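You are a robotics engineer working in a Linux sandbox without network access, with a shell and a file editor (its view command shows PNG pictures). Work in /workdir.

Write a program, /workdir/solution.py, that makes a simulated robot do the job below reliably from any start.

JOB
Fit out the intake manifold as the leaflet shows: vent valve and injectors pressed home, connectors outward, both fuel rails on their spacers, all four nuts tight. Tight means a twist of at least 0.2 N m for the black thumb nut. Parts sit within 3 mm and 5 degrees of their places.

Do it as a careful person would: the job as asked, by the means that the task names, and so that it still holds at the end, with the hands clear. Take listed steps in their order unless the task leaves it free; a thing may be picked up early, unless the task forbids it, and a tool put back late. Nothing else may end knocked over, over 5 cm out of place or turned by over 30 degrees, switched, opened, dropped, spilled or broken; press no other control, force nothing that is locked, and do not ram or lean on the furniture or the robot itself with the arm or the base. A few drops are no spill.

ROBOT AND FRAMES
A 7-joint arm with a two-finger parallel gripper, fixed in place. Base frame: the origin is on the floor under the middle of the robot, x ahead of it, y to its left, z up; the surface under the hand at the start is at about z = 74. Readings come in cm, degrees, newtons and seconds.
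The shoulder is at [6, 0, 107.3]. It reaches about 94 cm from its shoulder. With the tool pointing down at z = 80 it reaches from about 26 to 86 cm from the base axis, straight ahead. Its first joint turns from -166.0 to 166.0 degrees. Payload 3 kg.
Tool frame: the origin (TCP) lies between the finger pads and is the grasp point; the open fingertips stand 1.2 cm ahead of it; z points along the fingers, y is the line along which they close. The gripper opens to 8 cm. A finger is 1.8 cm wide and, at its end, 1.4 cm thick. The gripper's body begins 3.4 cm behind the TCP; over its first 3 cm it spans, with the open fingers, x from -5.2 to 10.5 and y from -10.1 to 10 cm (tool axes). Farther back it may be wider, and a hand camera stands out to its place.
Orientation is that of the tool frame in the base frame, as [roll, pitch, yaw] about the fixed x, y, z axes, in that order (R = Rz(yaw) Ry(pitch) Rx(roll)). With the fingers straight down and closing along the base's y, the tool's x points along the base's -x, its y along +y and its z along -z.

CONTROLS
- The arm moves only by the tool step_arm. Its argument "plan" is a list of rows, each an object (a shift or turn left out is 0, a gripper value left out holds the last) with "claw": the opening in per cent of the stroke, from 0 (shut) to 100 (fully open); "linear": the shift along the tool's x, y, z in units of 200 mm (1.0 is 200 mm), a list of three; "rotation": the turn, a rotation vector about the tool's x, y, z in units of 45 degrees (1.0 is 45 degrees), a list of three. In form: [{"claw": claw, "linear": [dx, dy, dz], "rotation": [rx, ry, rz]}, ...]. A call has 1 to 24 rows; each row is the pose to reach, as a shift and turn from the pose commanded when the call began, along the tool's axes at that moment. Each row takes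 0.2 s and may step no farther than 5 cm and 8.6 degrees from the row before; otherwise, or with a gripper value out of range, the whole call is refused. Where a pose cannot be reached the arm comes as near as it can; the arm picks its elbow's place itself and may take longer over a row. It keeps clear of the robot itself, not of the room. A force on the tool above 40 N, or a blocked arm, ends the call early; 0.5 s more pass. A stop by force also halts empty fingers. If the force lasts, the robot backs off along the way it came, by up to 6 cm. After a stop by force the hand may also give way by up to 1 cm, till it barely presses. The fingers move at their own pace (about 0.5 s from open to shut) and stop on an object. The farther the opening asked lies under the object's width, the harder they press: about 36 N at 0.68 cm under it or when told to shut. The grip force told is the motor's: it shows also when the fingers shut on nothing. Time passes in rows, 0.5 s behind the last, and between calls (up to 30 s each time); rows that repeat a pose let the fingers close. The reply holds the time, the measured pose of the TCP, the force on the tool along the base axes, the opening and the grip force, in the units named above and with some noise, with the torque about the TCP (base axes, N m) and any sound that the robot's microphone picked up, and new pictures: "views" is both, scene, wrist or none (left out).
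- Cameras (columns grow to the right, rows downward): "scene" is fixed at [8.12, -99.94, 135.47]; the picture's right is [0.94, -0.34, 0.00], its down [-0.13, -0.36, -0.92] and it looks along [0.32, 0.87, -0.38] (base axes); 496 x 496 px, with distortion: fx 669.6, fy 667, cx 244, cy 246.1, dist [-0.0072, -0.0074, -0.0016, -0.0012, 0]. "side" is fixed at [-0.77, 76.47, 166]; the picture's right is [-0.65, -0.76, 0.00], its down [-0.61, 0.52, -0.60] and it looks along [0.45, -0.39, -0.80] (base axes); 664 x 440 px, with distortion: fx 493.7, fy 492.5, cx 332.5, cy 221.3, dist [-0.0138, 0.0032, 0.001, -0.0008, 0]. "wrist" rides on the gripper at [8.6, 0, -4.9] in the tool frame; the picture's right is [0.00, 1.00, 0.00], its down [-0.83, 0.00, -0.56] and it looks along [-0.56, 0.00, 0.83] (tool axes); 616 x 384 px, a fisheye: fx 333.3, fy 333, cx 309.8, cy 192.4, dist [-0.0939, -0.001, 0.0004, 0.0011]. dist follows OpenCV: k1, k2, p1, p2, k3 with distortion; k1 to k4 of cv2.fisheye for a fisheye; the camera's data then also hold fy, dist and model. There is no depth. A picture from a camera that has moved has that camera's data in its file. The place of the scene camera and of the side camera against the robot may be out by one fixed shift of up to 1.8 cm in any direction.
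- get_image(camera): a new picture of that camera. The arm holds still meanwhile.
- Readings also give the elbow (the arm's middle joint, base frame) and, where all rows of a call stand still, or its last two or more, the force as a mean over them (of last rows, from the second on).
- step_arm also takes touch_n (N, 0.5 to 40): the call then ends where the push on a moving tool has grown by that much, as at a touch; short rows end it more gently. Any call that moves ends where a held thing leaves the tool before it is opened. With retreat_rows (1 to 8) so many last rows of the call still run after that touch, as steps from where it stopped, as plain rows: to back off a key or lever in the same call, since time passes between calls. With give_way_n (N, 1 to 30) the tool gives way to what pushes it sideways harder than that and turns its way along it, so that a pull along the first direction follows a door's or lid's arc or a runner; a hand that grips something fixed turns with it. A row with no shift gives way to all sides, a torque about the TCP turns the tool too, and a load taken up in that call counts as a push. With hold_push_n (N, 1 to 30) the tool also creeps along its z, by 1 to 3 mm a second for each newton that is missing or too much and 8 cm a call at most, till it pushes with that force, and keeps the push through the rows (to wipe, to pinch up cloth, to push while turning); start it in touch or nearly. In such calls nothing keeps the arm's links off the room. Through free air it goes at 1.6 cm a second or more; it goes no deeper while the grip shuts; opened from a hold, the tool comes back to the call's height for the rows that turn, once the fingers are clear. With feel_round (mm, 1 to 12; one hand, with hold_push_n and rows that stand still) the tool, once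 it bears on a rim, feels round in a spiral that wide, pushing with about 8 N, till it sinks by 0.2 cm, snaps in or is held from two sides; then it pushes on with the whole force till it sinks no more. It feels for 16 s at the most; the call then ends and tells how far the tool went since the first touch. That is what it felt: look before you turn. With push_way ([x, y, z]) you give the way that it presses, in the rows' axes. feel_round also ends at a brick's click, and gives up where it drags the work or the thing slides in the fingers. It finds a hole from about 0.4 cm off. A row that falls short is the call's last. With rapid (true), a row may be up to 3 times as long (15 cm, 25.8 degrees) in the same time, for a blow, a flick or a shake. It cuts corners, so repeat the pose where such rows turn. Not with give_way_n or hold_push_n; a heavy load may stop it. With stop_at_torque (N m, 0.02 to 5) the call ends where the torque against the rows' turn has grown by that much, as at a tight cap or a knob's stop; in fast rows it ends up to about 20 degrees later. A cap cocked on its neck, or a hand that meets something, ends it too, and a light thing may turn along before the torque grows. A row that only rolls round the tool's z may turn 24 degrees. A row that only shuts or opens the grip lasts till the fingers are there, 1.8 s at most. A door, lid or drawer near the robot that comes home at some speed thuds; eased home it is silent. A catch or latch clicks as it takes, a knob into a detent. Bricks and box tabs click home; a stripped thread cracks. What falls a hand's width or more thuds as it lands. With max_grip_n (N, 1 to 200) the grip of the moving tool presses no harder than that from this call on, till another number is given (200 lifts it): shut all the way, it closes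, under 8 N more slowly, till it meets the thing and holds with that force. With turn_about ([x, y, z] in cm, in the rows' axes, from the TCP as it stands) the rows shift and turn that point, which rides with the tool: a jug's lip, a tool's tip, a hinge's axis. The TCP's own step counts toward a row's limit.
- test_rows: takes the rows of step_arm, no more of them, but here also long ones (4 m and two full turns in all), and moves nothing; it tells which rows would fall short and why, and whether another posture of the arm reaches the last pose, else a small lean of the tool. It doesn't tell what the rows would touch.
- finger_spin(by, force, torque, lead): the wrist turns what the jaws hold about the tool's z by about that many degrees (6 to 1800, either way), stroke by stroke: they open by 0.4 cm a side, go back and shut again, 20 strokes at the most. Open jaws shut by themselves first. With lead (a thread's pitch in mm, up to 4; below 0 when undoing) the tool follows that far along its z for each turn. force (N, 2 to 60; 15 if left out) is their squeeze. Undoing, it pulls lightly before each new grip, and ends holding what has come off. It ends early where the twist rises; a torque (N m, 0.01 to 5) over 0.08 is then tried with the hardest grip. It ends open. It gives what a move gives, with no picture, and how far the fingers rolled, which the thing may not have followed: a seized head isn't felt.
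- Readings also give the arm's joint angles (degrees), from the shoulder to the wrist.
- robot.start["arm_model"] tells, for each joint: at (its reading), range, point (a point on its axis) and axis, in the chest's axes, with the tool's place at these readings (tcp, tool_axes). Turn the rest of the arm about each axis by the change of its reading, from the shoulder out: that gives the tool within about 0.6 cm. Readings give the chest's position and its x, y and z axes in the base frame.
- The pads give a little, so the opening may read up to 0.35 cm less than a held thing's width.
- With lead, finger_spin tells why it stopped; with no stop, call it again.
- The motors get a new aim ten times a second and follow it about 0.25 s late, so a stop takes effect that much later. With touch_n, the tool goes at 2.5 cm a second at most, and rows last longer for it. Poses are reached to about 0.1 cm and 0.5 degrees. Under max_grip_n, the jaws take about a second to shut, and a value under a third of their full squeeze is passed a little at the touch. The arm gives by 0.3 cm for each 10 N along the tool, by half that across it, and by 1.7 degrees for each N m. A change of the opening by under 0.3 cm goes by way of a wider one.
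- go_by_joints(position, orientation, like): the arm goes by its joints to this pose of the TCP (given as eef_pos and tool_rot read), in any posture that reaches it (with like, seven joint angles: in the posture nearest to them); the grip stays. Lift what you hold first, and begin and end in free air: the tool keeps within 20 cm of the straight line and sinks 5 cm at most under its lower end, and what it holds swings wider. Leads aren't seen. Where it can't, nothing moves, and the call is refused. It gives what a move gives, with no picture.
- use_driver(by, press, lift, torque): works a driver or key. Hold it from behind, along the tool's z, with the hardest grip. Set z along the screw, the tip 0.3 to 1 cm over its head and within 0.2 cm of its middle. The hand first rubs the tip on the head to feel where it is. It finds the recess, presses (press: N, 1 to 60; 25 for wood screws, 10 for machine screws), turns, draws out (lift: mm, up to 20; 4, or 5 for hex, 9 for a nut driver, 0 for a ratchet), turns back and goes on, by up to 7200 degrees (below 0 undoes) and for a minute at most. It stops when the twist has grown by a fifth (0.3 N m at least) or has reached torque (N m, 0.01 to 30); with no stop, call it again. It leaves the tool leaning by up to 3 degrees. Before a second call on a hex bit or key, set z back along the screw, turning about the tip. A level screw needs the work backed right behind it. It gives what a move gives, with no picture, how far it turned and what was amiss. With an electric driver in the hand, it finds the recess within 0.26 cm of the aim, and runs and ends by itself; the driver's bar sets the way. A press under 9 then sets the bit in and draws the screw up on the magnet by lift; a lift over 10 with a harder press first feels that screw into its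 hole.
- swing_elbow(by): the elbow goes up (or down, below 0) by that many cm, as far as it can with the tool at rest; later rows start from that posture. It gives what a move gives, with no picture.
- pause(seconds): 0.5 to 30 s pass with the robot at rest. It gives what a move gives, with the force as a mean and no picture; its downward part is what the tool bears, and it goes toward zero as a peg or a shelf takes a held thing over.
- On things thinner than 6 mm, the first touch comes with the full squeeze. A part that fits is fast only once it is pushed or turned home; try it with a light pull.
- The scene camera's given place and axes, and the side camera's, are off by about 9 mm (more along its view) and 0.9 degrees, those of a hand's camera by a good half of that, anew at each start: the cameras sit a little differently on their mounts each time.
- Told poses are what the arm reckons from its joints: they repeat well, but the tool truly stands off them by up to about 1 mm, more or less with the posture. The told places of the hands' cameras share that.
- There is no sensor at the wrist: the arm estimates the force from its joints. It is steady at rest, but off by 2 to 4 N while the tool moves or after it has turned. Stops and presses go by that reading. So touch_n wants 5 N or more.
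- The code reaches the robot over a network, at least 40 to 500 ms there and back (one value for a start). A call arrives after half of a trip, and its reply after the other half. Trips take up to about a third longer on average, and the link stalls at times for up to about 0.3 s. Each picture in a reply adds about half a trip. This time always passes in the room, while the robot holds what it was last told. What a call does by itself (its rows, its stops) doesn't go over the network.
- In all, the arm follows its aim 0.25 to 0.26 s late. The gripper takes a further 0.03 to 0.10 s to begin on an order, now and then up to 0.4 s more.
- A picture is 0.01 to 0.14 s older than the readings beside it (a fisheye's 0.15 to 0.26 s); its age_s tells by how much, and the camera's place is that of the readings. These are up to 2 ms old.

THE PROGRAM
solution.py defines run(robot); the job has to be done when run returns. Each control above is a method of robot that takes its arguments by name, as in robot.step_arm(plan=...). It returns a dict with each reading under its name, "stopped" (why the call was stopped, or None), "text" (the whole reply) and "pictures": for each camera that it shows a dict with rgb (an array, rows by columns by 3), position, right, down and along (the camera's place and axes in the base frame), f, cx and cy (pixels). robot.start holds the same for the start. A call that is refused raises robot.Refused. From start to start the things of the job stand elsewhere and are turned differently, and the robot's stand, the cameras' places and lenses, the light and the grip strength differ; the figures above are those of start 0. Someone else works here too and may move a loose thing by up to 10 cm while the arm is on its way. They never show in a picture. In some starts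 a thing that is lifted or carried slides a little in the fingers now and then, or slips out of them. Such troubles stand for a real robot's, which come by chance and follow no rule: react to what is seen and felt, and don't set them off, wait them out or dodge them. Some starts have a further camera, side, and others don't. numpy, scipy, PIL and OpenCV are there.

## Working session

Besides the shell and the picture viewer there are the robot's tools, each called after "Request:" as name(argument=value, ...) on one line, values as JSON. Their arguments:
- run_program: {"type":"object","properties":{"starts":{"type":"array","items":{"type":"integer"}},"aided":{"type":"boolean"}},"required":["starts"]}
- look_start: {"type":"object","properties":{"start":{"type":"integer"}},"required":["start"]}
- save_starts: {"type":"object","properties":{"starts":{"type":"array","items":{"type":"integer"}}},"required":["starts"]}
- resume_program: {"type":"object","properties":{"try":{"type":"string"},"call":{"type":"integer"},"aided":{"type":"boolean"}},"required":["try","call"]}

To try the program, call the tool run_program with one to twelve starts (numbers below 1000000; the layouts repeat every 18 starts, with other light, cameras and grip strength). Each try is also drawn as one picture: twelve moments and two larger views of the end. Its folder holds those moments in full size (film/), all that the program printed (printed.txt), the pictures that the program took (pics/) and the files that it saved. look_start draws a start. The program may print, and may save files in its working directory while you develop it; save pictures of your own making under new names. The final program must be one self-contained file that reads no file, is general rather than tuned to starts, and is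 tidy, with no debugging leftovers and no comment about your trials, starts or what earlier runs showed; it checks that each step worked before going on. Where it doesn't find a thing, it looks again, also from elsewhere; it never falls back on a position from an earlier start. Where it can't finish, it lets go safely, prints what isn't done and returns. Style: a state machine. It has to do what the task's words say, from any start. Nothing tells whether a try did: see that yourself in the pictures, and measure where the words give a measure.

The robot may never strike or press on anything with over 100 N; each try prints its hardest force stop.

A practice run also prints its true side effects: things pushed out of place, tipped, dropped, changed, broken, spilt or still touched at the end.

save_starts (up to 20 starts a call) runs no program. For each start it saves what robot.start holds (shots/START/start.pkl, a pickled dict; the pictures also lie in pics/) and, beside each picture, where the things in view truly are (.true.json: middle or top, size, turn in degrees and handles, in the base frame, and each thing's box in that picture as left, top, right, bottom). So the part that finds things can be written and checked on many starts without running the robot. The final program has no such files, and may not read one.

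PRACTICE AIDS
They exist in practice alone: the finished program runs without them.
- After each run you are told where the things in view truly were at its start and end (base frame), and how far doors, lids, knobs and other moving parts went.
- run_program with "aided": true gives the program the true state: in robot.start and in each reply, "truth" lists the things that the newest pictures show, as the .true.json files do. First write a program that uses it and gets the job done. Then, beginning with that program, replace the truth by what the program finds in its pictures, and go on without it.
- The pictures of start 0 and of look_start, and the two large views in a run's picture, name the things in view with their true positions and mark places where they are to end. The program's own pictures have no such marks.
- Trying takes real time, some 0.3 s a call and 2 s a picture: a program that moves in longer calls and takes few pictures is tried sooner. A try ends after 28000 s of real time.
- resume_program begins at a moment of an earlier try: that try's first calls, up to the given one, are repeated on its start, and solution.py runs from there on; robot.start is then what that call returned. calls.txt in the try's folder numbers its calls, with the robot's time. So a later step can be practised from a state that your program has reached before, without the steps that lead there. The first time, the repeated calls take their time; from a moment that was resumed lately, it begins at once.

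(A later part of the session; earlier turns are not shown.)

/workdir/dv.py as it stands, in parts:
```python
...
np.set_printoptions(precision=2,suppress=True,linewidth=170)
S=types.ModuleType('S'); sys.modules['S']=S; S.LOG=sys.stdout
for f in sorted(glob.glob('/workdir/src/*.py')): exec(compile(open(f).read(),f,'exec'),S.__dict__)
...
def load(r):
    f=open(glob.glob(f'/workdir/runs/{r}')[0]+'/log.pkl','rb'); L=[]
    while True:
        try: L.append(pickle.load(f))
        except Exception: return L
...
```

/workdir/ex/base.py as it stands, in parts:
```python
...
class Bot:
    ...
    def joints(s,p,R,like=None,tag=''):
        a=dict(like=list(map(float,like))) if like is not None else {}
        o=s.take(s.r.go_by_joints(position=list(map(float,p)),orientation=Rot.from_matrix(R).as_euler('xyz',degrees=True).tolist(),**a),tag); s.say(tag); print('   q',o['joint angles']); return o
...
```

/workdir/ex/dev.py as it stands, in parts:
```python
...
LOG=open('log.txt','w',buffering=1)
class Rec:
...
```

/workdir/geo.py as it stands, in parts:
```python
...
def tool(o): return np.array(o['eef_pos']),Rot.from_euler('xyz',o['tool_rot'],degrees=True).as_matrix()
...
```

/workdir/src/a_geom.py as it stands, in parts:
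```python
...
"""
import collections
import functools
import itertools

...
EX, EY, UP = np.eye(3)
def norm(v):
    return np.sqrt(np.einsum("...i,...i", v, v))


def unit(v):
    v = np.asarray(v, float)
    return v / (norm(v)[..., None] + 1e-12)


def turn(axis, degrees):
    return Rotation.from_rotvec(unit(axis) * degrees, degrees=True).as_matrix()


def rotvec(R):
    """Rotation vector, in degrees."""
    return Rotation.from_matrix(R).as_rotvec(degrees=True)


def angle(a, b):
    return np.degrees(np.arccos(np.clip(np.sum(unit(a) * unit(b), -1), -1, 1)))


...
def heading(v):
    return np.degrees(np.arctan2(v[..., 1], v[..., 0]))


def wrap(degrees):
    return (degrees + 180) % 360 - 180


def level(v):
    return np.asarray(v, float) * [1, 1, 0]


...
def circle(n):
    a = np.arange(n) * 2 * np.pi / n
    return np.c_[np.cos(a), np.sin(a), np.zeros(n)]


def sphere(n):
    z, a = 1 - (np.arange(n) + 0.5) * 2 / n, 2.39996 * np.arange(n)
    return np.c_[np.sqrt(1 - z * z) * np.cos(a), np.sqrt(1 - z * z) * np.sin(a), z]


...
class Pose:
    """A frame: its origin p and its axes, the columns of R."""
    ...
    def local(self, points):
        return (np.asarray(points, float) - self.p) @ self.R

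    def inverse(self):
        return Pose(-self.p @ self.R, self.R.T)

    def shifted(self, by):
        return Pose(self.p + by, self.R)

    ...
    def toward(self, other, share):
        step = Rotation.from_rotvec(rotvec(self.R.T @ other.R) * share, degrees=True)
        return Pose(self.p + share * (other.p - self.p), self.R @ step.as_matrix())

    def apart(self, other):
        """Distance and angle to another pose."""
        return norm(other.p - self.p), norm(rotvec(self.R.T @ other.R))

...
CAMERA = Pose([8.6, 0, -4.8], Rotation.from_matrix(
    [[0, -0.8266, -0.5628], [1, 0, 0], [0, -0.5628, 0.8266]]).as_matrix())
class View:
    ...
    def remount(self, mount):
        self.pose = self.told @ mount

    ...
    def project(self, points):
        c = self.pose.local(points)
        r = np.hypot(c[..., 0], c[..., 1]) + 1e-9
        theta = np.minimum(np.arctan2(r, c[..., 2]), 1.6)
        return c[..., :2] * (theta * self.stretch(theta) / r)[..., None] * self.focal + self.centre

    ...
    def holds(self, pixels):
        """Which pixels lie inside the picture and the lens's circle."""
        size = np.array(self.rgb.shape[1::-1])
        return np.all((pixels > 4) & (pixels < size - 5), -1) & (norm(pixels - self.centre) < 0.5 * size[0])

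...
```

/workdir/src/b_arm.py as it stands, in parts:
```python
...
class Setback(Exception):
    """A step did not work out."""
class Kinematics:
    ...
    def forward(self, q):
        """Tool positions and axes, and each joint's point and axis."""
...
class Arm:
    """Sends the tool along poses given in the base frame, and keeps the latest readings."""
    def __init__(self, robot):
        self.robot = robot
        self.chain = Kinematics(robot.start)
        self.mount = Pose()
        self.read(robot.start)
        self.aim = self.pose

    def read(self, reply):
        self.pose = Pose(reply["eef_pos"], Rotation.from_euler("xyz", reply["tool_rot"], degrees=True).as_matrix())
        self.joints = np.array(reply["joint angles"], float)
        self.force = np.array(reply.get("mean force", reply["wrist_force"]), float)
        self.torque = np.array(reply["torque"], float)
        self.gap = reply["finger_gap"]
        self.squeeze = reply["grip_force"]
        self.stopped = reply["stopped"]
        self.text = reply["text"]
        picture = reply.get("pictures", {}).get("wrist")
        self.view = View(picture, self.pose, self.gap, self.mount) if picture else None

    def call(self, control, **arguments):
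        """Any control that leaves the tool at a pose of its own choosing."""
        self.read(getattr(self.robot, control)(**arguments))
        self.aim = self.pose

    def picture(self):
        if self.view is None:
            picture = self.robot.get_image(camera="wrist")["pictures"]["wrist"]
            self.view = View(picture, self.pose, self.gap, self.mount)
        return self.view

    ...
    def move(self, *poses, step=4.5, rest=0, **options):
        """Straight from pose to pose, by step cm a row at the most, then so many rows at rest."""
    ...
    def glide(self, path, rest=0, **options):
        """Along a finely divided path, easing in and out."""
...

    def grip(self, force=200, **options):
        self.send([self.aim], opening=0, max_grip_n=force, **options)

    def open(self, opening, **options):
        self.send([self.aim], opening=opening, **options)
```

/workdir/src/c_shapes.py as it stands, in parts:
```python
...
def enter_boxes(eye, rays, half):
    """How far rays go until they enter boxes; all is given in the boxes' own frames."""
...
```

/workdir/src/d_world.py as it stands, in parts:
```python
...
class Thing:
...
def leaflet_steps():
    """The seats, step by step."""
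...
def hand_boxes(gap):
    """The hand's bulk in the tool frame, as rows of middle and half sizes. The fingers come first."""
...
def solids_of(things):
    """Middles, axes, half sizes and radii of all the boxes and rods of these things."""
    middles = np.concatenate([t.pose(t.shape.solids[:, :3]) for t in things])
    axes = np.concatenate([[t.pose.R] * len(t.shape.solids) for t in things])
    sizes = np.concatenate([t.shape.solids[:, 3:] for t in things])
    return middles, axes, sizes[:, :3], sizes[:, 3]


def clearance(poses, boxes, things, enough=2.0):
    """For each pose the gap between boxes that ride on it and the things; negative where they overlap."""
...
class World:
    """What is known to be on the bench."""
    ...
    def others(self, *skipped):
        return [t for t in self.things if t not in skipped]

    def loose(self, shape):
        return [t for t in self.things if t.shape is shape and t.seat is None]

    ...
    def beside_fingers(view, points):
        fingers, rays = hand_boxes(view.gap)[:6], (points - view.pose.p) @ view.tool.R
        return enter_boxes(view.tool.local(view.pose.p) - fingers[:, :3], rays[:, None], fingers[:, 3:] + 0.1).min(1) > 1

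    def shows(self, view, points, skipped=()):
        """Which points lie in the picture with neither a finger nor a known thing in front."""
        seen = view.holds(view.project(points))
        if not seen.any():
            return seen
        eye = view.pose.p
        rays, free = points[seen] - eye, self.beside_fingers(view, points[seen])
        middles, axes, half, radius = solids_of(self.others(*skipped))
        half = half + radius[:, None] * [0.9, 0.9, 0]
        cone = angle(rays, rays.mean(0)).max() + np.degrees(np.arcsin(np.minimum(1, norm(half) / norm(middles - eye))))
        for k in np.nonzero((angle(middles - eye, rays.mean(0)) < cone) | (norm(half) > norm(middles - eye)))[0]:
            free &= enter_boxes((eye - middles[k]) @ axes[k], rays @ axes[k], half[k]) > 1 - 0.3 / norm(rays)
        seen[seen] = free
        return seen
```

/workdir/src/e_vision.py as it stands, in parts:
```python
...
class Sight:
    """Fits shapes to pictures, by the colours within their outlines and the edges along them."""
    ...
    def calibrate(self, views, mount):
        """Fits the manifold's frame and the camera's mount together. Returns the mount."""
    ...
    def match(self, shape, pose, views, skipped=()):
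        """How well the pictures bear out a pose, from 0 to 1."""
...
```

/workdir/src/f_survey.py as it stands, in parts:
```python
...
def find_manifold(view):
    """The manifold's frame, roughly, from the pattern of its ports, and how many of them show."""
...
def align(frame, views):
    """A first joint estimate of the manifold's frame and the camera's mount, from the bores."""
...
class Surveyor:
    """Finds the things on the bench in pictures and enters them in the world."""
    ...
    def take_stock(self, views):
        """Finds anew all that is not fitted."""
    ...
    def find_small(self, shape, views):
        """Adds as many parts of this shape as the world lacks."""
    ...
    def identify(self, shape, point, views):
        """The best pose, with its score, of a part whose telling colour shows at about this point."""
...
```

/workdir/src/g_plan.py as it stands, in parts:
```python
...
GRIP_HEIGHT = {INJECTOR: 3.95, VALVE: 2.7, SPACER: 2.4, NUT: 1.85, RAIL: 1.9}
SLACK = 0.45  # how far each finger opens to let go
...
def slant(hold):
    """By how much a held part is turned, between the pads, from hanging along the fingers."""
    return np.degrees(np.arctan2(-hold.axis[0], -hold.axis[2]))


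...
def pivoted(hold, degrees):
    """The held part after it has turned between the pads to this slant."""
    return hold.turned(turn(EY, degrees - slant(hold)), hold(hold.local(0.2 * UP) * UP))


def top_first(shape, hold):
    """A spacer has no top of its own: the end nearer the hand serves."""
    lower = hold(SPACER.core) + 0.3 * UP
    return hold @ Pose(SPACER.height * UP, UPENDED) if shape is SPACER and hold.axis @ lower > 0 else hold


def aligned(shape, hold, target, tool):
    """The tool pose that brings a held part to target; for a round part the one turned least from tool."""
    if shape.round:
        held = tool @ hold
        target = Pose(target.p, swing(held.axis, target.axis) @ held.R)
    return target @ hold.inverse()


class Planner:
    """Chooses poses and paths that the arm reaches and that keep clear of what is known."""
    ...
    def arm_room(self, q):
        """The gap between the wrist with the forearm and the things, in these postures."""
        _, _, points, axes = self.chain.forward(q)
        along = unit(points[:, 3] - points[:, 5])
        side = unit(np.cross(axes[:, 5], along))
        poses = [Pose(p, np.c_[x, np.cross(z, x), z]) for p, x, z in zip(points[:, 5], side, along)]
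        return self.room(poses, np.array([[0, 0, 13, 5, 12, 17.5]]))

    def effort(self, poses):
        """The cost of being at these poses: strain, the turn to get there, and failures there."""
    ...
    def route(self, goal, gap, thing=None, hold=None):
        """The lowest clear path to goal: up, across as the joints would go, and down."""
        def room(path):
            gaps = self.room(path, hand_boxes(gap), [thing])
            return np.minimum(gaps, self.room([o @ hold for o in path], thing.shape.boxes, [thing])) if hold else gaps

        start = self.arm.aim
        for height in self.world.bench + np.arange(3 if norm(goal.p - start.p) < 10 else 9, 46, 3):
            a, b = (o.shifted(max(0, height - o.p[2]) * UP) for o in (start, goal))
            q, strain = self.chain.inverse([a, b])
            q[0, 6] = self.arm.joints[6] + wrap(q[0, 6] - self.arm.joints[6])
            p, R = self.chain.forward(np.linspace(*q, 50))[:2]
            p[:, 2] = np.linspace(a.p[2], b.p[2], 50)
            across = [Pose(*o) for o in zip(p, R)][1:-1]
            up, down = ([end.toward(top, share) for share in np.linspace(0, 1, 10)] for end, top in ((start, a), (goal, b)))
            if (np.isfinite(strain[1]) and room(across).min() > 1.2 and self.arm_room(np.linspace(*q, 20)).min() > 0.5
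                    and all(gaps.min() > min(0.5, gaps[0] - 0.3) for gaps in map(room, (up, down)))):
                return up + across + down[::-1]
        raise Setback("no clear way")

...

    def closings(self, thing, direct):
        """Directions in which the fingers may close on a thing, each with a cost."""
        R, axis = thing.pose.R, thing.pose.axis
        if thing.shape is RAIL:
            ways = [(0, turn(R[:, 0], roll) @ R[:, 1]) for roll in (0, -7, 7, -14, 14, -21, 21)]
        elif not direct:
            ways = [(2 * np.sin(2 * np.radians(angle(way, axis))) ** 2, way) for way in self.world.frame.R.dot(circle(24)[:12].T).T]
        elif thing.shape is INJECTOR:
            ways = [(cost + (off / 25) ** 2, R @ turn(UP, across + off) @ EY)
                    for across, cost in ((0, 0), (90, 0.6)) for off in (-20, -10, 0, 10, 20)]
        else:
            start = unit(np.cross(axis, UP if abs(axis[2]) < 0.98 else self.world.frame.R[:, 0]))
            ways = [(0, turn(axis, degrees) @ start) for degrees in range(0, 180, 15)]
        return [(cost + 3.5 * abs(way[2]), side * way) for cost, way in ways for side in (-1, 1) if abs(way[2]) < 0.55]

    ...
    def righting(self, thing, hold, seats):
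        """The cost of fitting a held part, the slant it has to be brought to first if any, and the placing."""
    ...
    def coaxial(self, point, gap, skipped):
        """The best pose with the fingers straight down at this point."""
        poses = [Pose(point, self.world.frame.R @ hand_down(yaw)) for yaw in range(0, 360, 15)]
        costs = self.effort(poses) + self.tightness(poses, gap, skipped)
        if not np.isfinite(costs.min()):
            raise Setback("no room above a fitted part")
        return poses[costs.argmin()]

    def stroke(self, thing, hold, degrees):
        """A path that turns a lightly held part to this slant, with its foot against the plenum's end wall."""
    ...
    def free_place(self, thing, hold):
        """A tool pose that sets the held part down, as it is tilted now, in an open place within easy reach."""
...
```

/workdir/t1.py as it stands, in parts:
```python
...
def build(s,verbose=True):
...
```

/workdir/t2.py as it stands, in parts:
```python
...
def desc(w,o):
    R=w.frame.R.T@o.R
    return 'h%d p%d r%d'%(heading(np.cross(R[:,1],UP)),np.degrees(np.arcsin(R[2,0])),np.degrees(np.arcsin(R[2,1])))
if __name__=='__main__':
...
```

```bash
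cd /workdir && sleep 5; cat tmp/o1 | cut -c1-100
```

```text
start 0
  injector [-26.  13.] r76 t90 0.5s c9.4 h90 p0 r0 z1.5 w4.0/5.4 False
  injector [ -5. -17.] r39 t90 0.5s c9.3 h105 p0 r0 z1.3 w1.9/3.4 False
  injector [ 0. 18.] r67 t89 0.3s c9.0 h45 p9 r0 z1.5 w3.7/5.0 False
  injector [-46.   6.] r86 t88 3.6s c10.2 h-75 p39 r0 z1.7 w6.6/8.0 False
  total 14 s
start 1
  injector [-16. -15.] r40 t90 2.6s NONE
  injector [-39.   1.] r67 t90 0.4s c8.5 h180 p0 r0 z1.3 w6.7/8.0 False
  injector [-27.  29.] r86 t89 7.6s c11.4 h-105 p29 r0 z1.7 w2.9/5.0 False
  total 21 s
start 2
  injector [-40. -11.] r51 t89 0.6s c9.3 h14 p9 r0 z1.5 w6.5/8.0 False
  spacer [2. 6.] r65 t0 3.3s NONE
  fuel rail [23. 22.] r88 t0 8.0s NONE
  nut [33. 13.] r85 t0 10.3s c6.4 h-74 p39 r0 z2.2 w2.6/4.0 True | slant -40->None c1.3 [11.  8.] h-
  total 29 s
start 3
  injector [-11.  14.] r61 t90 0.3s c8.9 h-90 p-9 r0 z1.5 w6.6/8.0 False
  injector [-40. -10.] r41 t90 0.4s c9.2 h-119 p0 r0 z1.5 w1.9/3.4 False
  nut [ 6. 16.] r67 t0 0.7s c5.3 h-90 p-29 r0 z3.0 w2.5/4.0 True | slant 29->None c0.7 [-11.   8.] h
  total 10 s
start 4
  injector [ -6. -15.] r36 t90 0.4s c9.9 h89 p-9 r0 z1.5 w6.6/8.0 False
  injector [-24.  -7.] r48 t89 1.7s c14.3 h-180 p39 r0 z2.0 w4.4/5.8 False
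  injector [-26.  11.] r65 t89 0.6s c10.2 h-60 p0 r0 z1.5 w2.1/4.4 False
  injector [-17. -18.] r35 t89 0.7s c10.2 h-165 p29 r0 z1.7 w4.1/5.4 False
  injector [-34.  27.] r83 t89 0.2s c6.4 h-126 p9 r-10 z2.1 w3.7/4.0 True | slant -99->0 c1.3 [-17. 
  total 10 s
start 5
  injector [ -7. -15.] r37 t90 0.4s c10.3 h90 p-9 r0 z1.6 w6.6/8.0 False
  injector [-30.  11.] r65 t89 0.4s c8.5 h74 p0 r0 z1.5 w6.6/8.0 False
  injector [-43.  -6.] r55 t90 0.4s c9.0 h90 p0 r0 z1.3 w6.6/7.6 False
  spacer [23. -1.] r61 t90 0.4s c6.7 h0 p39 r0 z1.6 w1.6/3.0 True | slant 50->0 c1.2 [-11.   8.] h15
  total 14 s
start 6
  injector [-13. -15.] r33 t90 0.7s c11.1 h90 p-9 r0 z1.7 w6.7/8.0 False
  injector [-6. 16.] r54 t89 0.3s c9.5 h-90 p-9 r0 z1.5 w6.6/8.0 False
  injector [-42.  14.] r74 t90 0.7s c8.3 h105 p0 r0 z1.3 w3.7/5.0 False
  injector [-43.   5.] r70 t89 1.0s c8.6 h-150 p0 r0 z1.5 w3.8/5.2 False
  spacer [ 3. 14.] r50 t0 1.6s c5.5 h-90 p-29 r0 z3.7 w1.6/3.0 True | slant 29->None c0.9 [-11.   8.
  spacer [35. 14.] r53 t0 12.9s c1.4 h-60 p19 r0 z2.4 w1.6/3.0 True | slant -19->None c1.4 [11. -8.]
  total 32 s
```

```bash
cd /workdir && grep -h "heard" runs/0{07,08,09,10}*/log.txt | head -5 | cut -c1-260; grep -h "finger_spin" runs/0{07,08,09,10}*/log.txt | head -4 | cut -c1-400; cat ex/e4.py | head -40; cat lg.sh; cat sv.py; cat tr.py
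```

```text
  #23 3  t=36/45(1.4) p=[44.48, 34.66, 86.28] F=[-1.0, 0.4, 14.7] gap=1.91/21  {'heard': 'snap'}
  #49 1 {'max_grip_n': 200} t=73/107(0.8) p=[39.88, 30.24, 81.72] F=[1.2, -8.1, -3.6] gap=0.00/32  {'heard': 'thud, thud', 'stops so far': '1, the hardest at 45 N'}
  #46 3  t=80/109(1.8) p=[61.99, 30.14, 82.74] F=[-2.6, 5.8, -1.1] gap=3.49/23  {'heard': 'pop'}
  #54 3  t=90/121(2.4) p=[62.02, 30.18, 82.41] F=[-6.6, 3.9, 5.8] gap=3.49/23  {'heard': 'snap'}
  #36 1 {'max_grip_n': 200} t=59/83(3.9) p=[39.96, 29.61, 83.89] F=[-1.2, -0.2, -0.7] gap=0.00/32  {'heard': 'thud'}
  #17 finger_spin {'by': 1800, 'force': 15, 'torque': 0.3, 'lead': 1.0} t=96/105(56.2) p=[58.78, 12.79, 89.68] F=[1.4, 0.7, 0.8] gap=3.99/0  {'fingers rolled': 990.0, 'strokes': 7}
  #19 finger_spin {'by': 1800, 'force': 15, 'torque': 0.3, 'lead': 1.0} t=167/168(60.5) p=[58.8, 12.84, 89.37] F=[2.1, -1.0, -1.2] gap=3.89/0  {'fingers rolled': 1080.0, 'strokes': 7}
  #21 finger_spin {'by': 1800, 'force': 15, 'torque': 0.3, 'lead': 1.0} t=202/201(30.6) p=[58.79, 12.83, 89.32] F=[-0.8, 2.0, -0.6] gap=3.86/0 the twist at the wrist rose to the torque asked for {'fingers rolled': 221.0, 'strokes': 4}
import os
def run(robot):
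    robot=Rec(robot); arm=Arm(robot); D=hand_down(0)
    def P(x,y,z,R=D): return Pose([x,y,z],R)
    def T(t): robot.tag=t; print(t,file=LOG)
    if os.getcwd().endswith('start0'):
        T('rail1'); go(arm,viewpoint(np.array([74,-10.5,75.5]),16,-90,20),look=True,rest=1)
        T('rail2'); go(arm,viewpoint(np.array([73,-12.5,75.5]),19,-150,45),look=True,rest=1)
        T('up'); go(arm,P(79.86,-3.08,88))
        T('v1'); arm.move(P(79.86,-3.08,84),opening=3.6,look=True,rest=1)
        R=hand_down(-70)
        go(arm,P(79.86,-3.08,82,R))
        T('v2'); arm.move(P(79.86,-3.08,77.2,R),look=True,rest=1,step=1.5)
        T('v3'); arm.grip(15); arm.move(P(79.86,-3.08,92,R),look=True,max_grip_n=200)
        R=hand_down(0); go(arm,P(50.96,18.12,95,R))
        T('v4'); arm.move(P(50.96,18.12,88.6,R),look=True,rest=2,step=2)
        T('vin')
        for z in np.arange(87.6,85.3,-0.2):
            arm.move(P(50.96,18.12,z,R),rest=2)
            if arm.force[2]>25: break
        T('v5'); arm.open(3.6,look=True)
        T('v6'); arm.move(P(50.96,18.12,93,R),look=True,rest=1)
        T('v7'); go(arm,viewpoint(np.array([50.96,18.12,85]),17,0,55),look=True,rest=1)
        T('touch'); go(arm,P(50.96,6,92,hand_down(90)),opening=0)
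        arm.move(P(50.96,6,85.5,hand_down(90)))
        for z in np.arange(85,83,-0.2):
            arm.move(P(50.96,6,z,hand_down(90)),rest=2)
            if arm.force[2]>8: break
        arm.move(P(50.96,6,93,hand_down(90)))
        T('edge'); go(arm,viewpoint(np.array([50.96,4.5,83]),22,0,50),opening=8,look=True,rest=1)
    else:
        go(arm,P(65.6,-3.35,82),opening=3.4); arm.move(P(65.6,-3.35,76.8),step=1.5); arm.grip(15)
        arm.move(P(65.6,-3.35,94),P(58.8,12.95,94)); T('s1'); arm.move(P(58.8,12.95,92),look=True,rest=1); tru(robot,'spacer',arm.pose.p)
        arm.move(P(58.8,12.95,85.3),touch_n=7,look=True); tru(robot,'spacer',arm.pose.p)
        arm.open(4.2); arm.move(P(58.8,12.95,94))
        T('n0'); go(arm,viewpoint(np.array([58.8,-25.4,75]),16,-20,62),look=True,rest=1)
        T('n1'); go(arm,P(58.8,-25.4,79),look=True,rest=1); arm.move(P(58.8,-25.4,75.7),step=1); arm.grip(15)
        T('n2'); arm.move(P(58.8,-25.4,94),look=True); c=tru(robot,'nut',arm.pose.p); d=arm.aim.p-c
        x,y=58.8+d[0],12.95+d[1]
        arm.move(P(x,y,94)); T('n3'); arm.move(P(x,y,91.2),look=True,rest=1); tru(robot,'nut',arm.pose.p)
sed -e 's/ t=[0-9]*\/[0-9]*([0-9.]*)//' -e "s/'//g" -e 's/, / /g' runs/$1/log.txt | cut -c1-${2:-170}
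from dv import *
# sv.py run tags crop(x0,y0,x1,y1) cols scale
V=views(sys.argv[1]); tags=sys.argv[2].split(','); x0,y0,x1,y1=map(int,sys.argv[3].split(',')); k=float(sys.argv[5])
save(mont([label(cv2.resize(bgr(v.rgb[y0:y1,x0:x1],0.75),None,fx=k,fy=k,interpolation=cv2.INTER_CUBIC),'%s %s'%(v.n,v.tag)) for v in V if (tags==['all'] and v.tag!='start') or v.tag in tags or str(v.n) in tags],int(sys.argv[4])))
import json,glob
def truth(s):
    out={}
    for f in glob.glob(f'shots/{s}/pics/*.true.json'):
        for t in json.load(open(f))['things']:
            out[(t['name'],tuple(t['centre']))]=t
    return sorted(out.values(),key=lambda t:t['name'])
if __name__=='__main__':
  for s in range(18):
    print('start',s)
    d={}
    for t in truth(s):
        d.setdefault(t['name'],[]).append(t)
    for n,l in d.items():
        if 'inj' in n or 'fuel rail' in n: print('  ',n[5:9],' '.join('(%.0f,%.0f,%.1f y%d t%d)'%(*t['centre'],t['yaw'],t['tilt']) for t in l))
        else: print('  ',n,' '.join('(%.0f,%.0f,%.1f%s)'%(*t['centre'],' t%d'%t['tilt'] if t['tilt'] else '') for t in l))
  print({t['name']:t['size'] for s in range(18) for t in truth(s)})
```

```bash
cd /workdir && python3 - <<'E'
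s=open('src/b_arm.py').read()
s=s.replace("""        self.mount = Pose()
        self.read""","""        self.mount = Pose()
        self.heard = ""
        self.read""")
s=s.replace("""        self.text = reply["text"]
""","""        self.heard += reply.get("heard") or ""
""")
s=s.replace('''    def grip(self, force''','''    def sweep(self, a, b):
        """A path from pose a to pose b as the joints would go, rising evenly, and its postures; None out of reach."""
        q, strain = self.chain.inverse([a, b])
        q[0, 6] = self.joints[6] + wrap(q[0, 6] - self.joints[6])
        postures = np.linspace(*q, 50)
        p, R = self.chain.forward(postures)[:2]
        p[:, 2] = np.linspace(a.p[2], b.p[2], 50)
        return ([Pose(*o) for o in zip(p, R)][1:-1] + [b] if np.isfinite(strain[1]) else None), postures

    def grip(self, force''')
open('src/b_arm.py','w').write(s)
s=open('src/a_geom.py').read()
s=s.replace("import collections\n","import collections\nimport enum\n")
open('src/a_geom.py','w').write(s)
s=open('src/g_plan.py').read()
a=s.index("            q, strain = self.chain.inverse([a, b])"); b=s.index("    def closings")
s=s[:a]+'''            across, postures = self.arm.sweep(a, b)
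            up, down = ([end.toward(top, share) for share in np.linspace(0, 1, 10)] for end, top in ((start, a), (goal, b)))
            if (across and room(across).min() > min(1.2, room([start, goal]).min() + 0.1 * (height - self.world.bench) - 0.5)
                    and self.arm_room(postures[::3]).min() > 0.3
                    and all(gaps.min() > min(0.5, gaps[0] - 0.3) for gaps in map(room, (up, down)))):
                return up + across + down[::-1]
        raise Setback("no clear way")

    def viewpoint(self, target, distance, turned=0, lean=8, skipped=()):
        """A pose for a picture of target, as near as can be to the given turn from facing outward and lean."""
        options = [(abs(more) / 30 + extra / 25 + back / 8,
                    viewpoint(target, distance + back, heading(target - self.chain.shoulder) + turned + more, lean + extra))
                   for more in (0, -30, 30, -60, 60, -120, 120, 180) for extra in (0, 10, 20, 30, 40) for back in (0, 6, 14)]
        costs, poses = zip(*options)
        costs = costs + self.effort(poses) + 100 * (self.room(poses, hand_boxes(8)) < 1.9)
        costs += [6 * self.world.hidden((o @ CAMERA).p, target + 0.7 * sphere(6), skipped).mean() for o in poses]
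        if costs.min() > 99:
            raise Setback("no place to look from")
        return poses[costs.argmin()]

    def way_out(self, gap, thing, hold):
        """The direction in which the hand, with what it holds, gets clear most easily."""
        now = self.arm.aim

        def room(way):
            path = [now.shifted(way * far) for far in (0.7, 1.5, 2.5, 4)]
            gaps = self.room(path, hand_boxes(gap), [thing])
            return np.minimum(0.6, np.minimum(gaps, self.room([o @ hold for o in path], thing.shape.boxes, [thing]))).sum() + way[2]

        return max([UP, -now.axis, *unit(UP + 0.6 * circle(8))], key=room)

'''+s[b:]
open('src/g_plan.py','w').write(s)
s=open('src/d_world.py').read()
a=s.index("    def shows(self")
s=s[:a]+'''    def hidden(self, eye, points, skipped=()):
        """Which points have a known thing in front of them."""
        rays, hidden = points - eye, np.zeros(len(points), bool)
        middles, axes, half, radius = solids_of(self.others(*skipped))
        half = half + radius[:, None] * [0.9, 0.9, 0]
        cone = angle(rays, rays.mean(0)).max() + np.degrees(np.arcsin(np.minimum(1, norm(half) / norm(middles - eye))))
        for k in np.nonzero((angle(middles - eye, rays.mean(0)) < cone) | (norm(half) > norm(middles - eye)))[0]:
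            hidden |= enter_boxes((eye - middles[k]) @ axes[k], rays @ axes[k], half[k]) < 1 - 0.3 / norm(rays)
        return hidden

    def shows(self, view, points, skipped=()):
        """Which points lie in the picture with neither a finger nor a known thing in front."""
        seen = view.holds(view.project(points))
        if seen.any():
            seen[seen] = self.beside_fingers(view, points[seen]) & ~self.hidden(view.pose.p, points[seen], skipped)
        return seen


'''
open('src/d_world.py','w').write(s)
E
cat > src/h_hand.py <<'E'
# ----------------------------------------------------------------------------- skills

class Hand:
    """Looking, fetching and handling. Each skill checks its outcome and raises Setback if it failed."""

    def __init__(self, arm, sight):
        self.arm, self.sight, self.world = arm, sight, sight.world
        self.planner, self.surveyor = Planner(self.world, arm), Surveyor(sight)
        self.part = self.hold = None  # what is held, and its pose in the tool frame

    def expect(self, ran=True):
        if self.part and self.arm.gap < 0.9:
            raise Setback(f"the {self.part.shape.name} slipped out")
        if not ran:
            raise Setback(self.arm.stopped)
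        if self.part:
            self.part.pose = self.arm.pose @ self.hold

    def travel(self, goal, opening=None, **options):
        path = self.planner.route(goal, opening or self.arm.gap, self.part, self.hold)
        self.expect(self.arm.glide(path, opening=opening, **options))

    def shift(self, by, **options):
        self.expect(self.arm.move(self.arm.aim.shifted(by), **options))

    def look(self, target, distance, turned=0, lean=8, skipped=()):
        self.travel(self.planner.viewpoint(target, distance, turned, lean, skipped), opening=8, rest=2, look=True)
        return self.arm.view

    def search(self, shape, place):
        """Looks about a place for a part that the world lacks."""
        target = level(place) + (self.world.bench + 2) * UP
        self.surveyor.find_small(shape, [self.look(target, 27, turned, 17) for turned in (-70, 70)])

    def confirm(self, thing, view):
        """Refines a loose part's pose with a close picture. Tells whether the part is still there."""
        shape, sight = thing.shape, self.sight
        self.world.things.remove(thing)
        for views in ([view, *thing.views[:2]], [view]):
            if shape is RAIL:
                pose = sight.fit(shape, thing.pose, views, (2, 2, 0.01, 0.01, 0.01, 5), reaches=(1.0, 0.5, 0.2, 0.1))
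            else:
                kept = sight.fit(shape, thing.pose, views, FREE if len(views) > 1 else RESTING)
                score, pose = self.surveyor.identify(shape, thing.pose(shape.mark), views)
                pose = kept if sight.match(shape, kept, views) > score + 0.05 else pose
            score = sight.match(shape, pose, [view])
            note("confirm", len(views), "%.2f" % score, np.round(thing.pose.apart(pose), 2), shape=shape, pose=pose)  #dev
            if score > 0.45:
                thing.pose, thing.views = pose, views
                self.world.things.append(thing)
                return True
        return False

    def approach(self, grasp, **options):
        self.travel(grasp.pose.shifted(-7 * grasp.pose.axis), opening=grasp.opening, **options)

    def pick(self, thing, grasp):
        """Takes a thing up. Tells whether it sits in the fingers as planned."""
        arm = self.arm
        self.approach(grasp, rest=1)
        if not arm.move(grasp.pose, step=0.5, rest=1, touch_n=7) and norm(arm.pose.p - grasp.pose.p) > 0.5:
            arm.move(grasp.pose.shifted(-7 * grasp.pose.axis), step=2)
            raise Setback(f"the way to the {thing.shape.name} is blocked")
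        arm.grip()
        if arm.gap < 0.9:
            arm.open(grasp.opening)
            arm.move(grasp.pose.shifted(-7 * grasp.pose.axis), step=2)
            raise Setback(f"the fingers missed the {thing.shape.name}")
        self.part, self.hold = thing, top_first(thing.shape, arm.pose.inverse() @ thing.pose)
        return abs(arm.gap - grasp.width + 0.1) < 0.45

    def lift(self):
        self.shift(4 * self.planner.way_out(self.arm.gap, self.part, self.hold), step=0.8)

    def release(self, slack=SLACK):
        """Opens and draws back along the fingers. Returns what was held."""
        arm, part = self.arm, self.part
        part.pose, part.views = arm.pose @ self.hold, ()
        self.part = self.hold = None
        arm.open(min(8, arm.gap + 2 * slack))
        arm.move(arm.aim.shifted(-5.5 * arm.aim.axis), step=1.5)
        return part

    def put_down(self):
        """Sets the held part down in an open place and returns it."""
        goal = self.planner.free_place(self.part, self.hold)
        self.travel(goal.shifted(3.5 * UP), rest=1)
        self.arm.move(goal.shifted(0.05 * UP), step=0.35, rest=1, touch_n=6)
        return self.release(0.75)

    def see_hold(self, spread=0):
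        """Measures how the part sits in the fingers; its slant may be off by spread degrees."""
        view, shape = self.arm.picture(), self.part.shape
        axis = view.tool.R @ self.hold.axis
        across = unit(np.cross(view.tool.R[:, 1], axis))
        groups = [[(view.tool @ pivoted(self.hold, slant(self.hold) + more)).shifted(x * across + z * axis)
                   for x in (-0.5, 0, 0.5) for z in (-1, -0.5, 0, 0.5, 1)] for more in range(-spread, spread + 1, 10)]
        score, pose = self.sight.choose(shape, groups, [view], (0.3, 0.1, 0.5, 3, 10, 8), 2, [self.part],
                                        np.c_[across, np.cross(axis, across), axis])
        note("hold %.2f" % score, np.round(view.tool.local(pose(GRIP_HEIGHT[shape] * UP)), 2), "slant %.1f" % slant(view.tool.inverse() @ pose), np.round(self.hold.apart(view.tool.inverse() @ pose), 2), shape=shape, pose=pose)  #dev
        if score < 0.4:
            raise Setback(f"the {shape.name} does not sit in the fingers as it should")
        self.part.pose, self.hold = pose, view.tool.inverse() @ pose

    def right(self, degrees):
        """Turns the held part between the pads to about this slant."""
        path, away = self.planner.stroke(self.part, self.hold, degrees), self.world.frame.R[:, 0]
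        self.travel(path[0].shifted(1.2 * away), rest=1)
        self.arm.grip(3)
        self.arm.move(*path, step=0.5, rest=1, touch_n=9)
        self.arm.grip()
        self.hold = pivoted(self.hold, degrees)
        self.shift(1.5 * away, step=0.8, rest=2, look=True)
        self.see_hold(40)

    def line_up(self, placing):
        """Holds the part just over its seat. Returns the tool pose at which it will be home."""
        seat, goal, world = placing.seat, placing.pose, self.world
        above = (seat.depth + 0.9) * UP
        self.travel(goal.shifted(above + 1.5 * UP))
        for _ in range(4):
            self.expect(self.arm.move(goal.shifted(above), step=0.8, rest=3, look=True))
            self.see_hold(20)
            frame = self.sight.fit(MANIFOLD, world.frame, [self.arm.view], (0.15, 0.15, 0.03, 0.01, 0.01, 0.1),
                                   [world.manifold], reaches=(0.25, 0.12, 0.1))
            before, goal = goal, aligned(seat.shape, self.hold, frame @ seat.pose, goal)
            note("line up", np.round(frame(seat.pose.p) - world.frame(seat.pose.p), 2), np.round(before.apart(goal), 2))  #dev
            if self.planner.room([goal], hand_boxes(self.arm.gap)[2:], [self.part])[0] < 0 or angle(goal.axis, -UP) > 62:
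                raise Setback(f"the {seat.shape.name} has shifted in the fingers")
            if np.all(np.array(before.apart(goal)) < (0.6, 4)):
                self.expect(self.arm.move(goal.shifted(above - 0.4 * UP), step=0.3, rest=1))
                return goal
        raise Setback(f"the {seat.shape.name} does not keep still in the fingers")

    def enter(self, goal, seat, short):
        """Lowers the part into its bore or onto its stud, to so much short of home, feeling for the way in if need be."""
        arm = self.arm
        if not arm.move(goal.shifted(max(short, seat.depth - 1.0) * UP), step=0.15, rest=1, touch_n=5):
            self.expect()
            if arm.pose.p[2] - goal.p[2] > seat.depth - 0.6:
                arm.move(arm.aim, rest=3, hold_push_n=8, feel_round=4)
                note("felt", np.round(arm.pose.p - goal.p, 2))  #dev
        self.expect()

    def press(self, force):
        """Pushes down, by small steps, until the push has grown to this force."""
        arm = self.arm
        for _ in range(14):
            if arm.force[2] > force:
                return
            self.shift(-np.clip((force - arm.force[2]) / 45, 0.08, 0.25) * UP, rest=2)
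        raise Setback("the part gives way")


E
cat > src/i_job.py <<'E'
# -------------------------------------------------------------------------------- job

State = enum.Enum("State", "LOCATE SURVEY CHOOSE PICK MOVE_ASIDE RIGHT FIT TIGHTEN CHECK TWIST RECOVER LEAVE DONE")

SURVEY_TARGETS = [(-12, -12), (-35, -5), (-28, 22), (0, 20), (28, 22), (38, -5), (14, -12)]  # about the manifold


class Job:
    """The state machine. Each state is a method that returns the next one."""

    def __init__(self, robot):
        self.robot, self.arm, self.steps = robot, Arm(robot), leaflet_steps()
        self.hand = self.world = self.planner = None
        self.thing = self.grasp = None  # the part being dealt with, and how it is to be taken
        self.views = []
        self.setbacks = self.surveys = 0

    def run(self):
        state = State.LOCATE
        while state is not State.DONE:
            note("==", state.name, self.thing.shape.name if self.thing else "", job=self)  #dev
            try:
                state = getattr(self, state.name.lower())()
            except (Setback, self.robot.Refused) as trouble:
                note("SETBACK", trouble)  #dev
                self.setbacks += 1
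                state = State.DONE if state is State.LEAVE or not self.hand else State.RECOVER
        undone = collections.Counter(seat.shape.name for step in self.steps for seat in step if not seat.done)
        print("Not done: " + ", ".join(f"{n} x {name}" for name, n in undone.items()) if undone else "The manifold is fitted out.")

    @property
    def seats(self):
        """The empty seats of the leaflet's first step that has any."""
        return next(filter(None, ([seat for seat in step if not seat.done] for step in self.steps)), [])

    def overlook(self, target, distance, turned, lean):
        """A picture from high above the bench, where nothing is in the way."""
        for more in (0, 10, 20, 30, 40):
            goal = viewpoint(target, distance, heading(target - self.arm.chain.shoulder) + turned, lean + more)
            path = self.arm.sweep(self.arm.aim, goal)[0]
            if path:
                self.arm.glide(path, opening=8, rest=2, look=True)
                break
        return self.arm.picture()

    def locate(self):
        """Finds the manifold and, by it, how the camera sits on the hand."""
        arm, foot = self.arm, level(self.arm.chain.shoulder) + BENCH_HEIGHT * UP
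        for azimuth in sorted((0, 40, -40, 80, -80), key=lambda a: abs(a - heading(arm.pose.p - foot))):
            frame, _ = find_manifold(self.overlook(foot + turn(UP, azimuth) @ EX * 50, 50, 0, 15))
            if frame:
                views = [self.overlook(frame.p, 46, 0, 10)]
                frame, count = find_manifold(views[0])
                if count > 6:
                    break
        else:
            raise Setback("the manifold is not in sight")
        across = wrap(heading(frame.R[:, 1]) - heading(frame.p - foot))
        views += [self.overlook(frame(6.5 * UP), 34, turned, lean) for turned, lean in ((-80, 25), (85, 25), (165, 15), (across, 42))]
        frame, mount = align(frame, views)
        self.world = World(frame)
        self.hand = Hand(arm, Sight(self.world, views[0]))
        self.planner = self.hand.planner
        self.views = views + [self.overlook(frame([u, v, 0]), 38, 0, 8) for u, v in SURVEY_TARGETS]
        for view in self.views:
            view.remount(mount)
        arm.mount = self.hand.sight.calibrate(self.views, mount)
        return State.SURVEY

    def survey(self):
        """Takes stock of the bench, each time from other places."""
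        self.surveys += 1
        if not self.views:
            turned, spread = (45, -45)[self.surveys % 2], (1.0, 1.25, 0.8)[self.surveys % 3]
            self.views = [self.hand.look(self.world.frame([spread * u, spread * v, 2]), 36, side * turned, 15)
                          for side in (1, -1) for u, v in SURVEY_TARGETS[::side]]
        views, self.views = self.views, []
        self.hand.surveyor.take_stock(views)
        return State.CHOOSE

    def choose(self):
        """Settles on the next part and its grasp; those close to the casting go first, before others are in the way."""
        seats, world = self.seats, self.world
        if not seats:
            return State.LEAVE
        parts = sorted(world.loose(seats[0].shape), key=lambda t: clearance([Pose(t.middle)], [(0, 0, 4, 0.1, 0.1, 4)], [world.casting], 30.0)[0])
        for self.thing in parts:
            self.grasp = self.planner.grasp(self.thing, seats)
            if self.grasp:
                return State.PICK
        return State.SURVEY if self.surveys < 4 else State.LEAVE

    def pick(self):
        hand, thing = self.hand, self.thing
        hand.approach(self.grasp, rest=2, look=True)
        if not hand.confirm(thing, self.arm.view):
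            hand.search(thing.shape, thing.middle)
            return State.CHOOSE
        grasp = self.planner.grasp(thing, self.seats)
        if not grasp:
            return State.CHOOSE
        note("grasp c%.1f w%.1f/%.1f" % (grasp.cost, grasp.width, grasp.opening), grasp.direct, tool=grasp.pose)  #dev
        self.planner.failed.append(grasp.pose)
        as_planned = hand.pick(thing, grasp)
        hand.lift()
        if as_planned:
            self.planner.failed.pop()
        return State.RIGHT if grasp.direct and as_planned else State.MOVE_ASIDE

    def move_aside(self):
        thing = self.hand.put_down()
        self.world.things.remove(thing)
        self.hand.search(thing.shape, thing.middle)
        return State.CHOOSE

    def right(self):
        for _ in range(4):
            cost, degrees, _ = self.planner.righting(self.thing, self.hand.hold, self.seats)
            if degrees is None:
                return State.FIT if np.isfinite(cost) else State.MOVE_ASIDE
            self.hand.right(degrees)
        return State.MOVE_ASIDE

    def fit(self):
        hand, arm, shape = self.hand, self.arm, self.thing.shape
        placing = self.planner.placing(self.thing, hand.hold, self.seats)
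        note("placing c%.1f" % placing.cost, placing.seat.pose.p, tool=placing.pose)  #dev
        goal, seat = hand.line_up(placing), placing.seat
        arm.heard = ""
        if shape in (VALVE, INJECTOR):
            hand.enter(goal, seat, 0.2)
            hand.press(18 if shape is VALVE else 11)
            home = arm.pose.p[2] - goal.p[2] < 0.5
        elif shape is NUT:
            hand.enter(goal, seat, 0.8)
            home = arm.pose.p[2] - goal.p[2] < 1.2
        else:
            hand.enter(goal, seat, 0)
            arm.move(arm.aim.shifted((goal.p[2] + 0.1 - arm.aim.p[2]) * UP), step=0.3, rest=1, touch_n=8)
            home = arm.pose.p[2] - goal.p[2] < seat.depth - 1.2
        note("home", home, np.round(arm.pose.p - goal.p, 2), arm.heard)  #dev
        if not home:
            hand.shift((goal.p[2] + seat.depth + 1.5 - arm.aim.p[2]) * UP, step=0.5)
            raise Setback(f"the {shape.name} does not go home")
        hand.release().seat = seat
        return State.TIGHTEN if shape is NUT else State.CHECK

    def tighten(self):
        hand, arm, thing = self.hand, self.arm, self.thing
        point = (self.world.frame @ thing.seat.pose)((GRIP_HEIGHT[NUT] + 0.7) * UP)
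        goal = self.planner.coaxial(point, 4.0, [thing, self.world.manifold])
        hand.travel(goal.shifted(2.5 * UP), opening=4.0, rest=1)
        hand.expect(arm.move(goal, step=0.5, rest=1, touch_n=7))
        for _ in range(5):
            arm.call("finger_spin", by=1800, force=15, torque=0.3, lead=1.0)
            if arm.stopped:
                break
        hand.shift(5 * UP, step=1.5)
        return State.CHECK

    def check(self):
        hand, thing = self.hand, self.thing
        home = self.world.frame @ thing.seat.pose
        views = [hand.look(home(thing.shape.middle), 19, 0, lean, [thing]) for lean in (45, 0)]
        thing.pose = hand.sight.fit(thing.shape, home, views, (0.2, 0.2, 0.5, 3, 3, 15), [thing])
        score = hand.sight.match(thing.shape, thing.pose, views, [thing])
        note("check %.2f" % score, np.round(home.local(thing.pose.p), 2), np.round(rotvec(home.R.T @ thing.pose.R), 1), shape=thing.shape, pose=thing.pose)  #dev
        if score < 0.4:
            self.world.things.remove(thing)
            hand.search(thing.shape, thing.middle)
        else:
            thing.seat.done = True
        return State.CHOOSE

    def recover(self):
        """Empties the hand and finds again the part that it dealt with."""
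        hand, arm = self.hand, self.arm
        if self.setbacks > 12:
            return State.LEAVE
        if hand.part and arm.gap > 0.9:
            return State.MOVE_ASIDE
        if hand.part:
            hand.release()
        if self.thing in self.world.things and self.thing.seat is None:
            self.world.things.remove(self.thing)
            if self.thing.shape is RAIL:
                return State.SURVEY
            hand.search(self.thing.shape, self.thing.middle)
        return State.CHOOSE

    def leave(self):
        self.hand.travel(self.planner.viewpoint(self.world.frame.p, 45), opening=8, rest=2)
        return State.DONE


def run(robot):
    Job(robot).run()
E
cat > ex/devrun.py <<'E'

import os,traceback
np.set_printoptions(precision=2,suppress=True,linewidth=170)
DEV={}
def note(*a,job=None,shape=None,pose=None,tool=None):
    r=DEV.get('robot'); a=list(a)
    if job: DEV['job']=job; r.tag=a[1]; a.append('t=%.0f'%r.last['time_s']); dump(job,a[1])
    w=DEV['job'].world
    if tool is not None:
        R=w.frame.R.T@tool.R; a+=[w.frame.local(tool.p).round(1),'h%d p%d r%d'%(heading(np.cross(R[:,1],UP)),np.degrees(np.arcsin(R[2,0])),np.degrees(np.arcsin(R[2,1])))]
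    if shape is not None:
        c=pose(shape.middle); a+=['at',w.frame.local(c).round(1),'t%.0f'%angle(pose.axis,UP)]
        l=[t for t in r.truth or [] if shape.name in t['name'] and norm(t['centre']-c)<3]
        if l:
            t=min(l,key=lambda t:norm(t['centre']-c)); a+=['TRUE',(t['centre']-c)@DEV['job'].arm.pose.R,'t%s y%s/%.0f'%(t['tilt'],t['yaw'],heading(pose.R[:,0]))]
        DEV.setdefault('fits',open('fits.pkl','ab')); pickle.dump((r.n,a[0],shape.name,pose.p,pose.R),DEV['fits']); DEV['fits'].flush()
    print(*a,file=LOG)
SHAPES={s.name:s for s in (INJECTOR,VALVE,SPACER,NUT,RAIL,RACK,BOARD,BLOCK,LEAFLET,PEGS)}
def dump(job,state):
    if not job.world or job.world.mat is None: return
    w=job.world; seats=sum(job.steps,[]); P=lambda o:(o.p,o.R)
    d=dict(n=DEV['robot'].n,state=state,time=DEV['robot'].last['time_s'],pos=DEV['robot'].last['eef_pos'],frame=P(w.frame),mat=w.mat,mount=P(job.arm.mount),gain=job.hand.sight.gain,done=[s.done for s in seats],
           things=[(t.shape.name,P(t.pose),seats.index(t.seat) if t.seat else None) for t in w.things[2:]])
    with open('states.pkl','ab') as f: pickle.dump(d,f)
def restore(job,d):
    w=job.world=World(Pose(*d['frame'])); w.mat=d['mat']; seats=sum(job.steps,[])
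    for s,x in zip(seats,d['done']): s.done=x
    for n,p,k in d['things']:
        w.things.append(Thing(SHAPES[n],Pose(*p))); w.things[-1].seat=None if k is None else seats[k]
    si=Sight.__new__(Sight); si.world=w; si.gain=d['gain']; job.arm.mount=Pose(*d['mount']); job.arm.view=None
    job.hand=Hand(job.arm,si); job.planner=job.hand.planner
def states(folder):
    out=[]
    try:
        f=open(folder+'/states.pkl','rb')
        while True: out.append(pickle.load(f))
    except Exception: return out
def run(robot):
    import glob
    robot=DEV['robot']=Rec(robot); job=Job(robot)
    if robot.start['time_s']>1:
        s=os.getcwd().split('_start')[-1].split('_')[0]
        c=[d for f in glob.glob(f'/workdir/runs/*_start{s}')+glob.glob(f'/workdir/runs/*_start{s}_*') for d in states(f) if d['state']=='CHOOSE']
        d=min(c,key=lambda d:norm(np.array(d['pos'])-robot.start['eef_pos'])+abs(d['time']-robot.start['time_s'])/100)
        print('resume',d['n'],d['time'],robot.start['time_s'],file=LOG); restore(job,d); job.locate=lambda:State.CHOOSE; robot.n=d['n']
    if 'STOP' in globals():
        ch=job.choose; job.choose=lambda:State.LEAVE if STOP(job) else ch()
    try: job.run()
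    except Exception: print(traceback.format_exc(),file=LOG); print(traceback.format_exc()[-600:])
E
cat > build.sh <<'E'
#!/bin/bash
# build.sh dev ['extra python'] | build.sh final
cd /workdir
if [ "$1" = dev ]; then cat src/*.py ex/dev.py ex/devrun.py > solution.py; echo -e "$2" >> solution.py
else cat src/*.py | grep -v '#dev$' > solution.py; fi
python3 -m py_compile solution.py && wc -l solution.py
E
chmod +x build.sh; sed -i "s/S.LOG=sys.stdout/S.LOG=sys.stdout; S.note=lambda *a,**k:print(*a)/" dv.py; ./build.sh dev "STOP=lambda job:sum(s.done for s in job.steps[1])>=3 or job.setbacks>3"; python3 t2.py 3 | head -12
```

```text
1818 solution.py
start 3
  vent valve [ 23. -17.] r52 t0 0.4s c0.0 h135 p0 r0 z2.7 w2.0/3.4 True | slant 0->None c0.0 [6. 0.] h158 p0 r0
  injector [-11.  14.] r61 t90 0.2s c8.9 h-90 p-9 r0 z1.5 w6.6/8.0 False
  injector [-25.  14.] r60 t89 0.2s c2.4 h-161 p29 r0 z1.6 w3.7/5.0 True | slant 59->0 c1.2 [-6. 10.] h170 p0 r0 stroke h0 p-29 r0
  injector [-33.  15.] r63 t90 0.2s c1.5 h53 p-9 r0 z1.5 w3.7/5.0 True | slant -80->12 c1.4 [ 17. -10.] h169 p-11 r0 stroke h179 p44 r0
  injector [-40. -10.] r41 t90 0.3s c9.2 h-119 p0 r0 z1.5 w1.9/3.4 False
  injector [-39. -17.] r34 t90 0.3s c1.7 h-58 p-9 r0 z1.5 w3.7/5.0 True | slant -80->0 c1.4 [17. 10.] h-9 p0 r0 stroke h179 p44 r0
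  injector [-42.   7.] r57 t89 0.3s c2.7 h165 p29 r0 z1.7 w3.7/5.0 True | slant 59->-12 c2.0 [  6. -10.] h-10 p11 r0 stroke h0 p-29 r0
  injector [-32.  29.] r77 t90 0.2s c2.1 h-163 p-9 r0 z1.5 w3.7/5.0 True | slant -80->12 c2.8 [-17.  10.] h-9 p-11 r0 stroke h179 p44 r0
  injector [-45.  -1.] r52 t89 0.3s c3.2 h15 p0 r1 z1.5 w3.7/5.0 True | slant -89->0 c3.2 [ 6. 10.] h-9 p0 r0 stroke h179 p44 r0
  spacer [ 12. -18.] r43 t0 0.4s c0.1 h90 p0 r0 z2.4 w1.6/3.0 True | slant 0->None c0.0 [-11.   8.] h174 p0 r0
  spacer [ 31. -19.] r58 t0 0.7s c0.0 h120 p0 r0 z2.4 w1.6/3.0 True | slant 0->None c0.0 [11. -8.] h145 p0 r0
```

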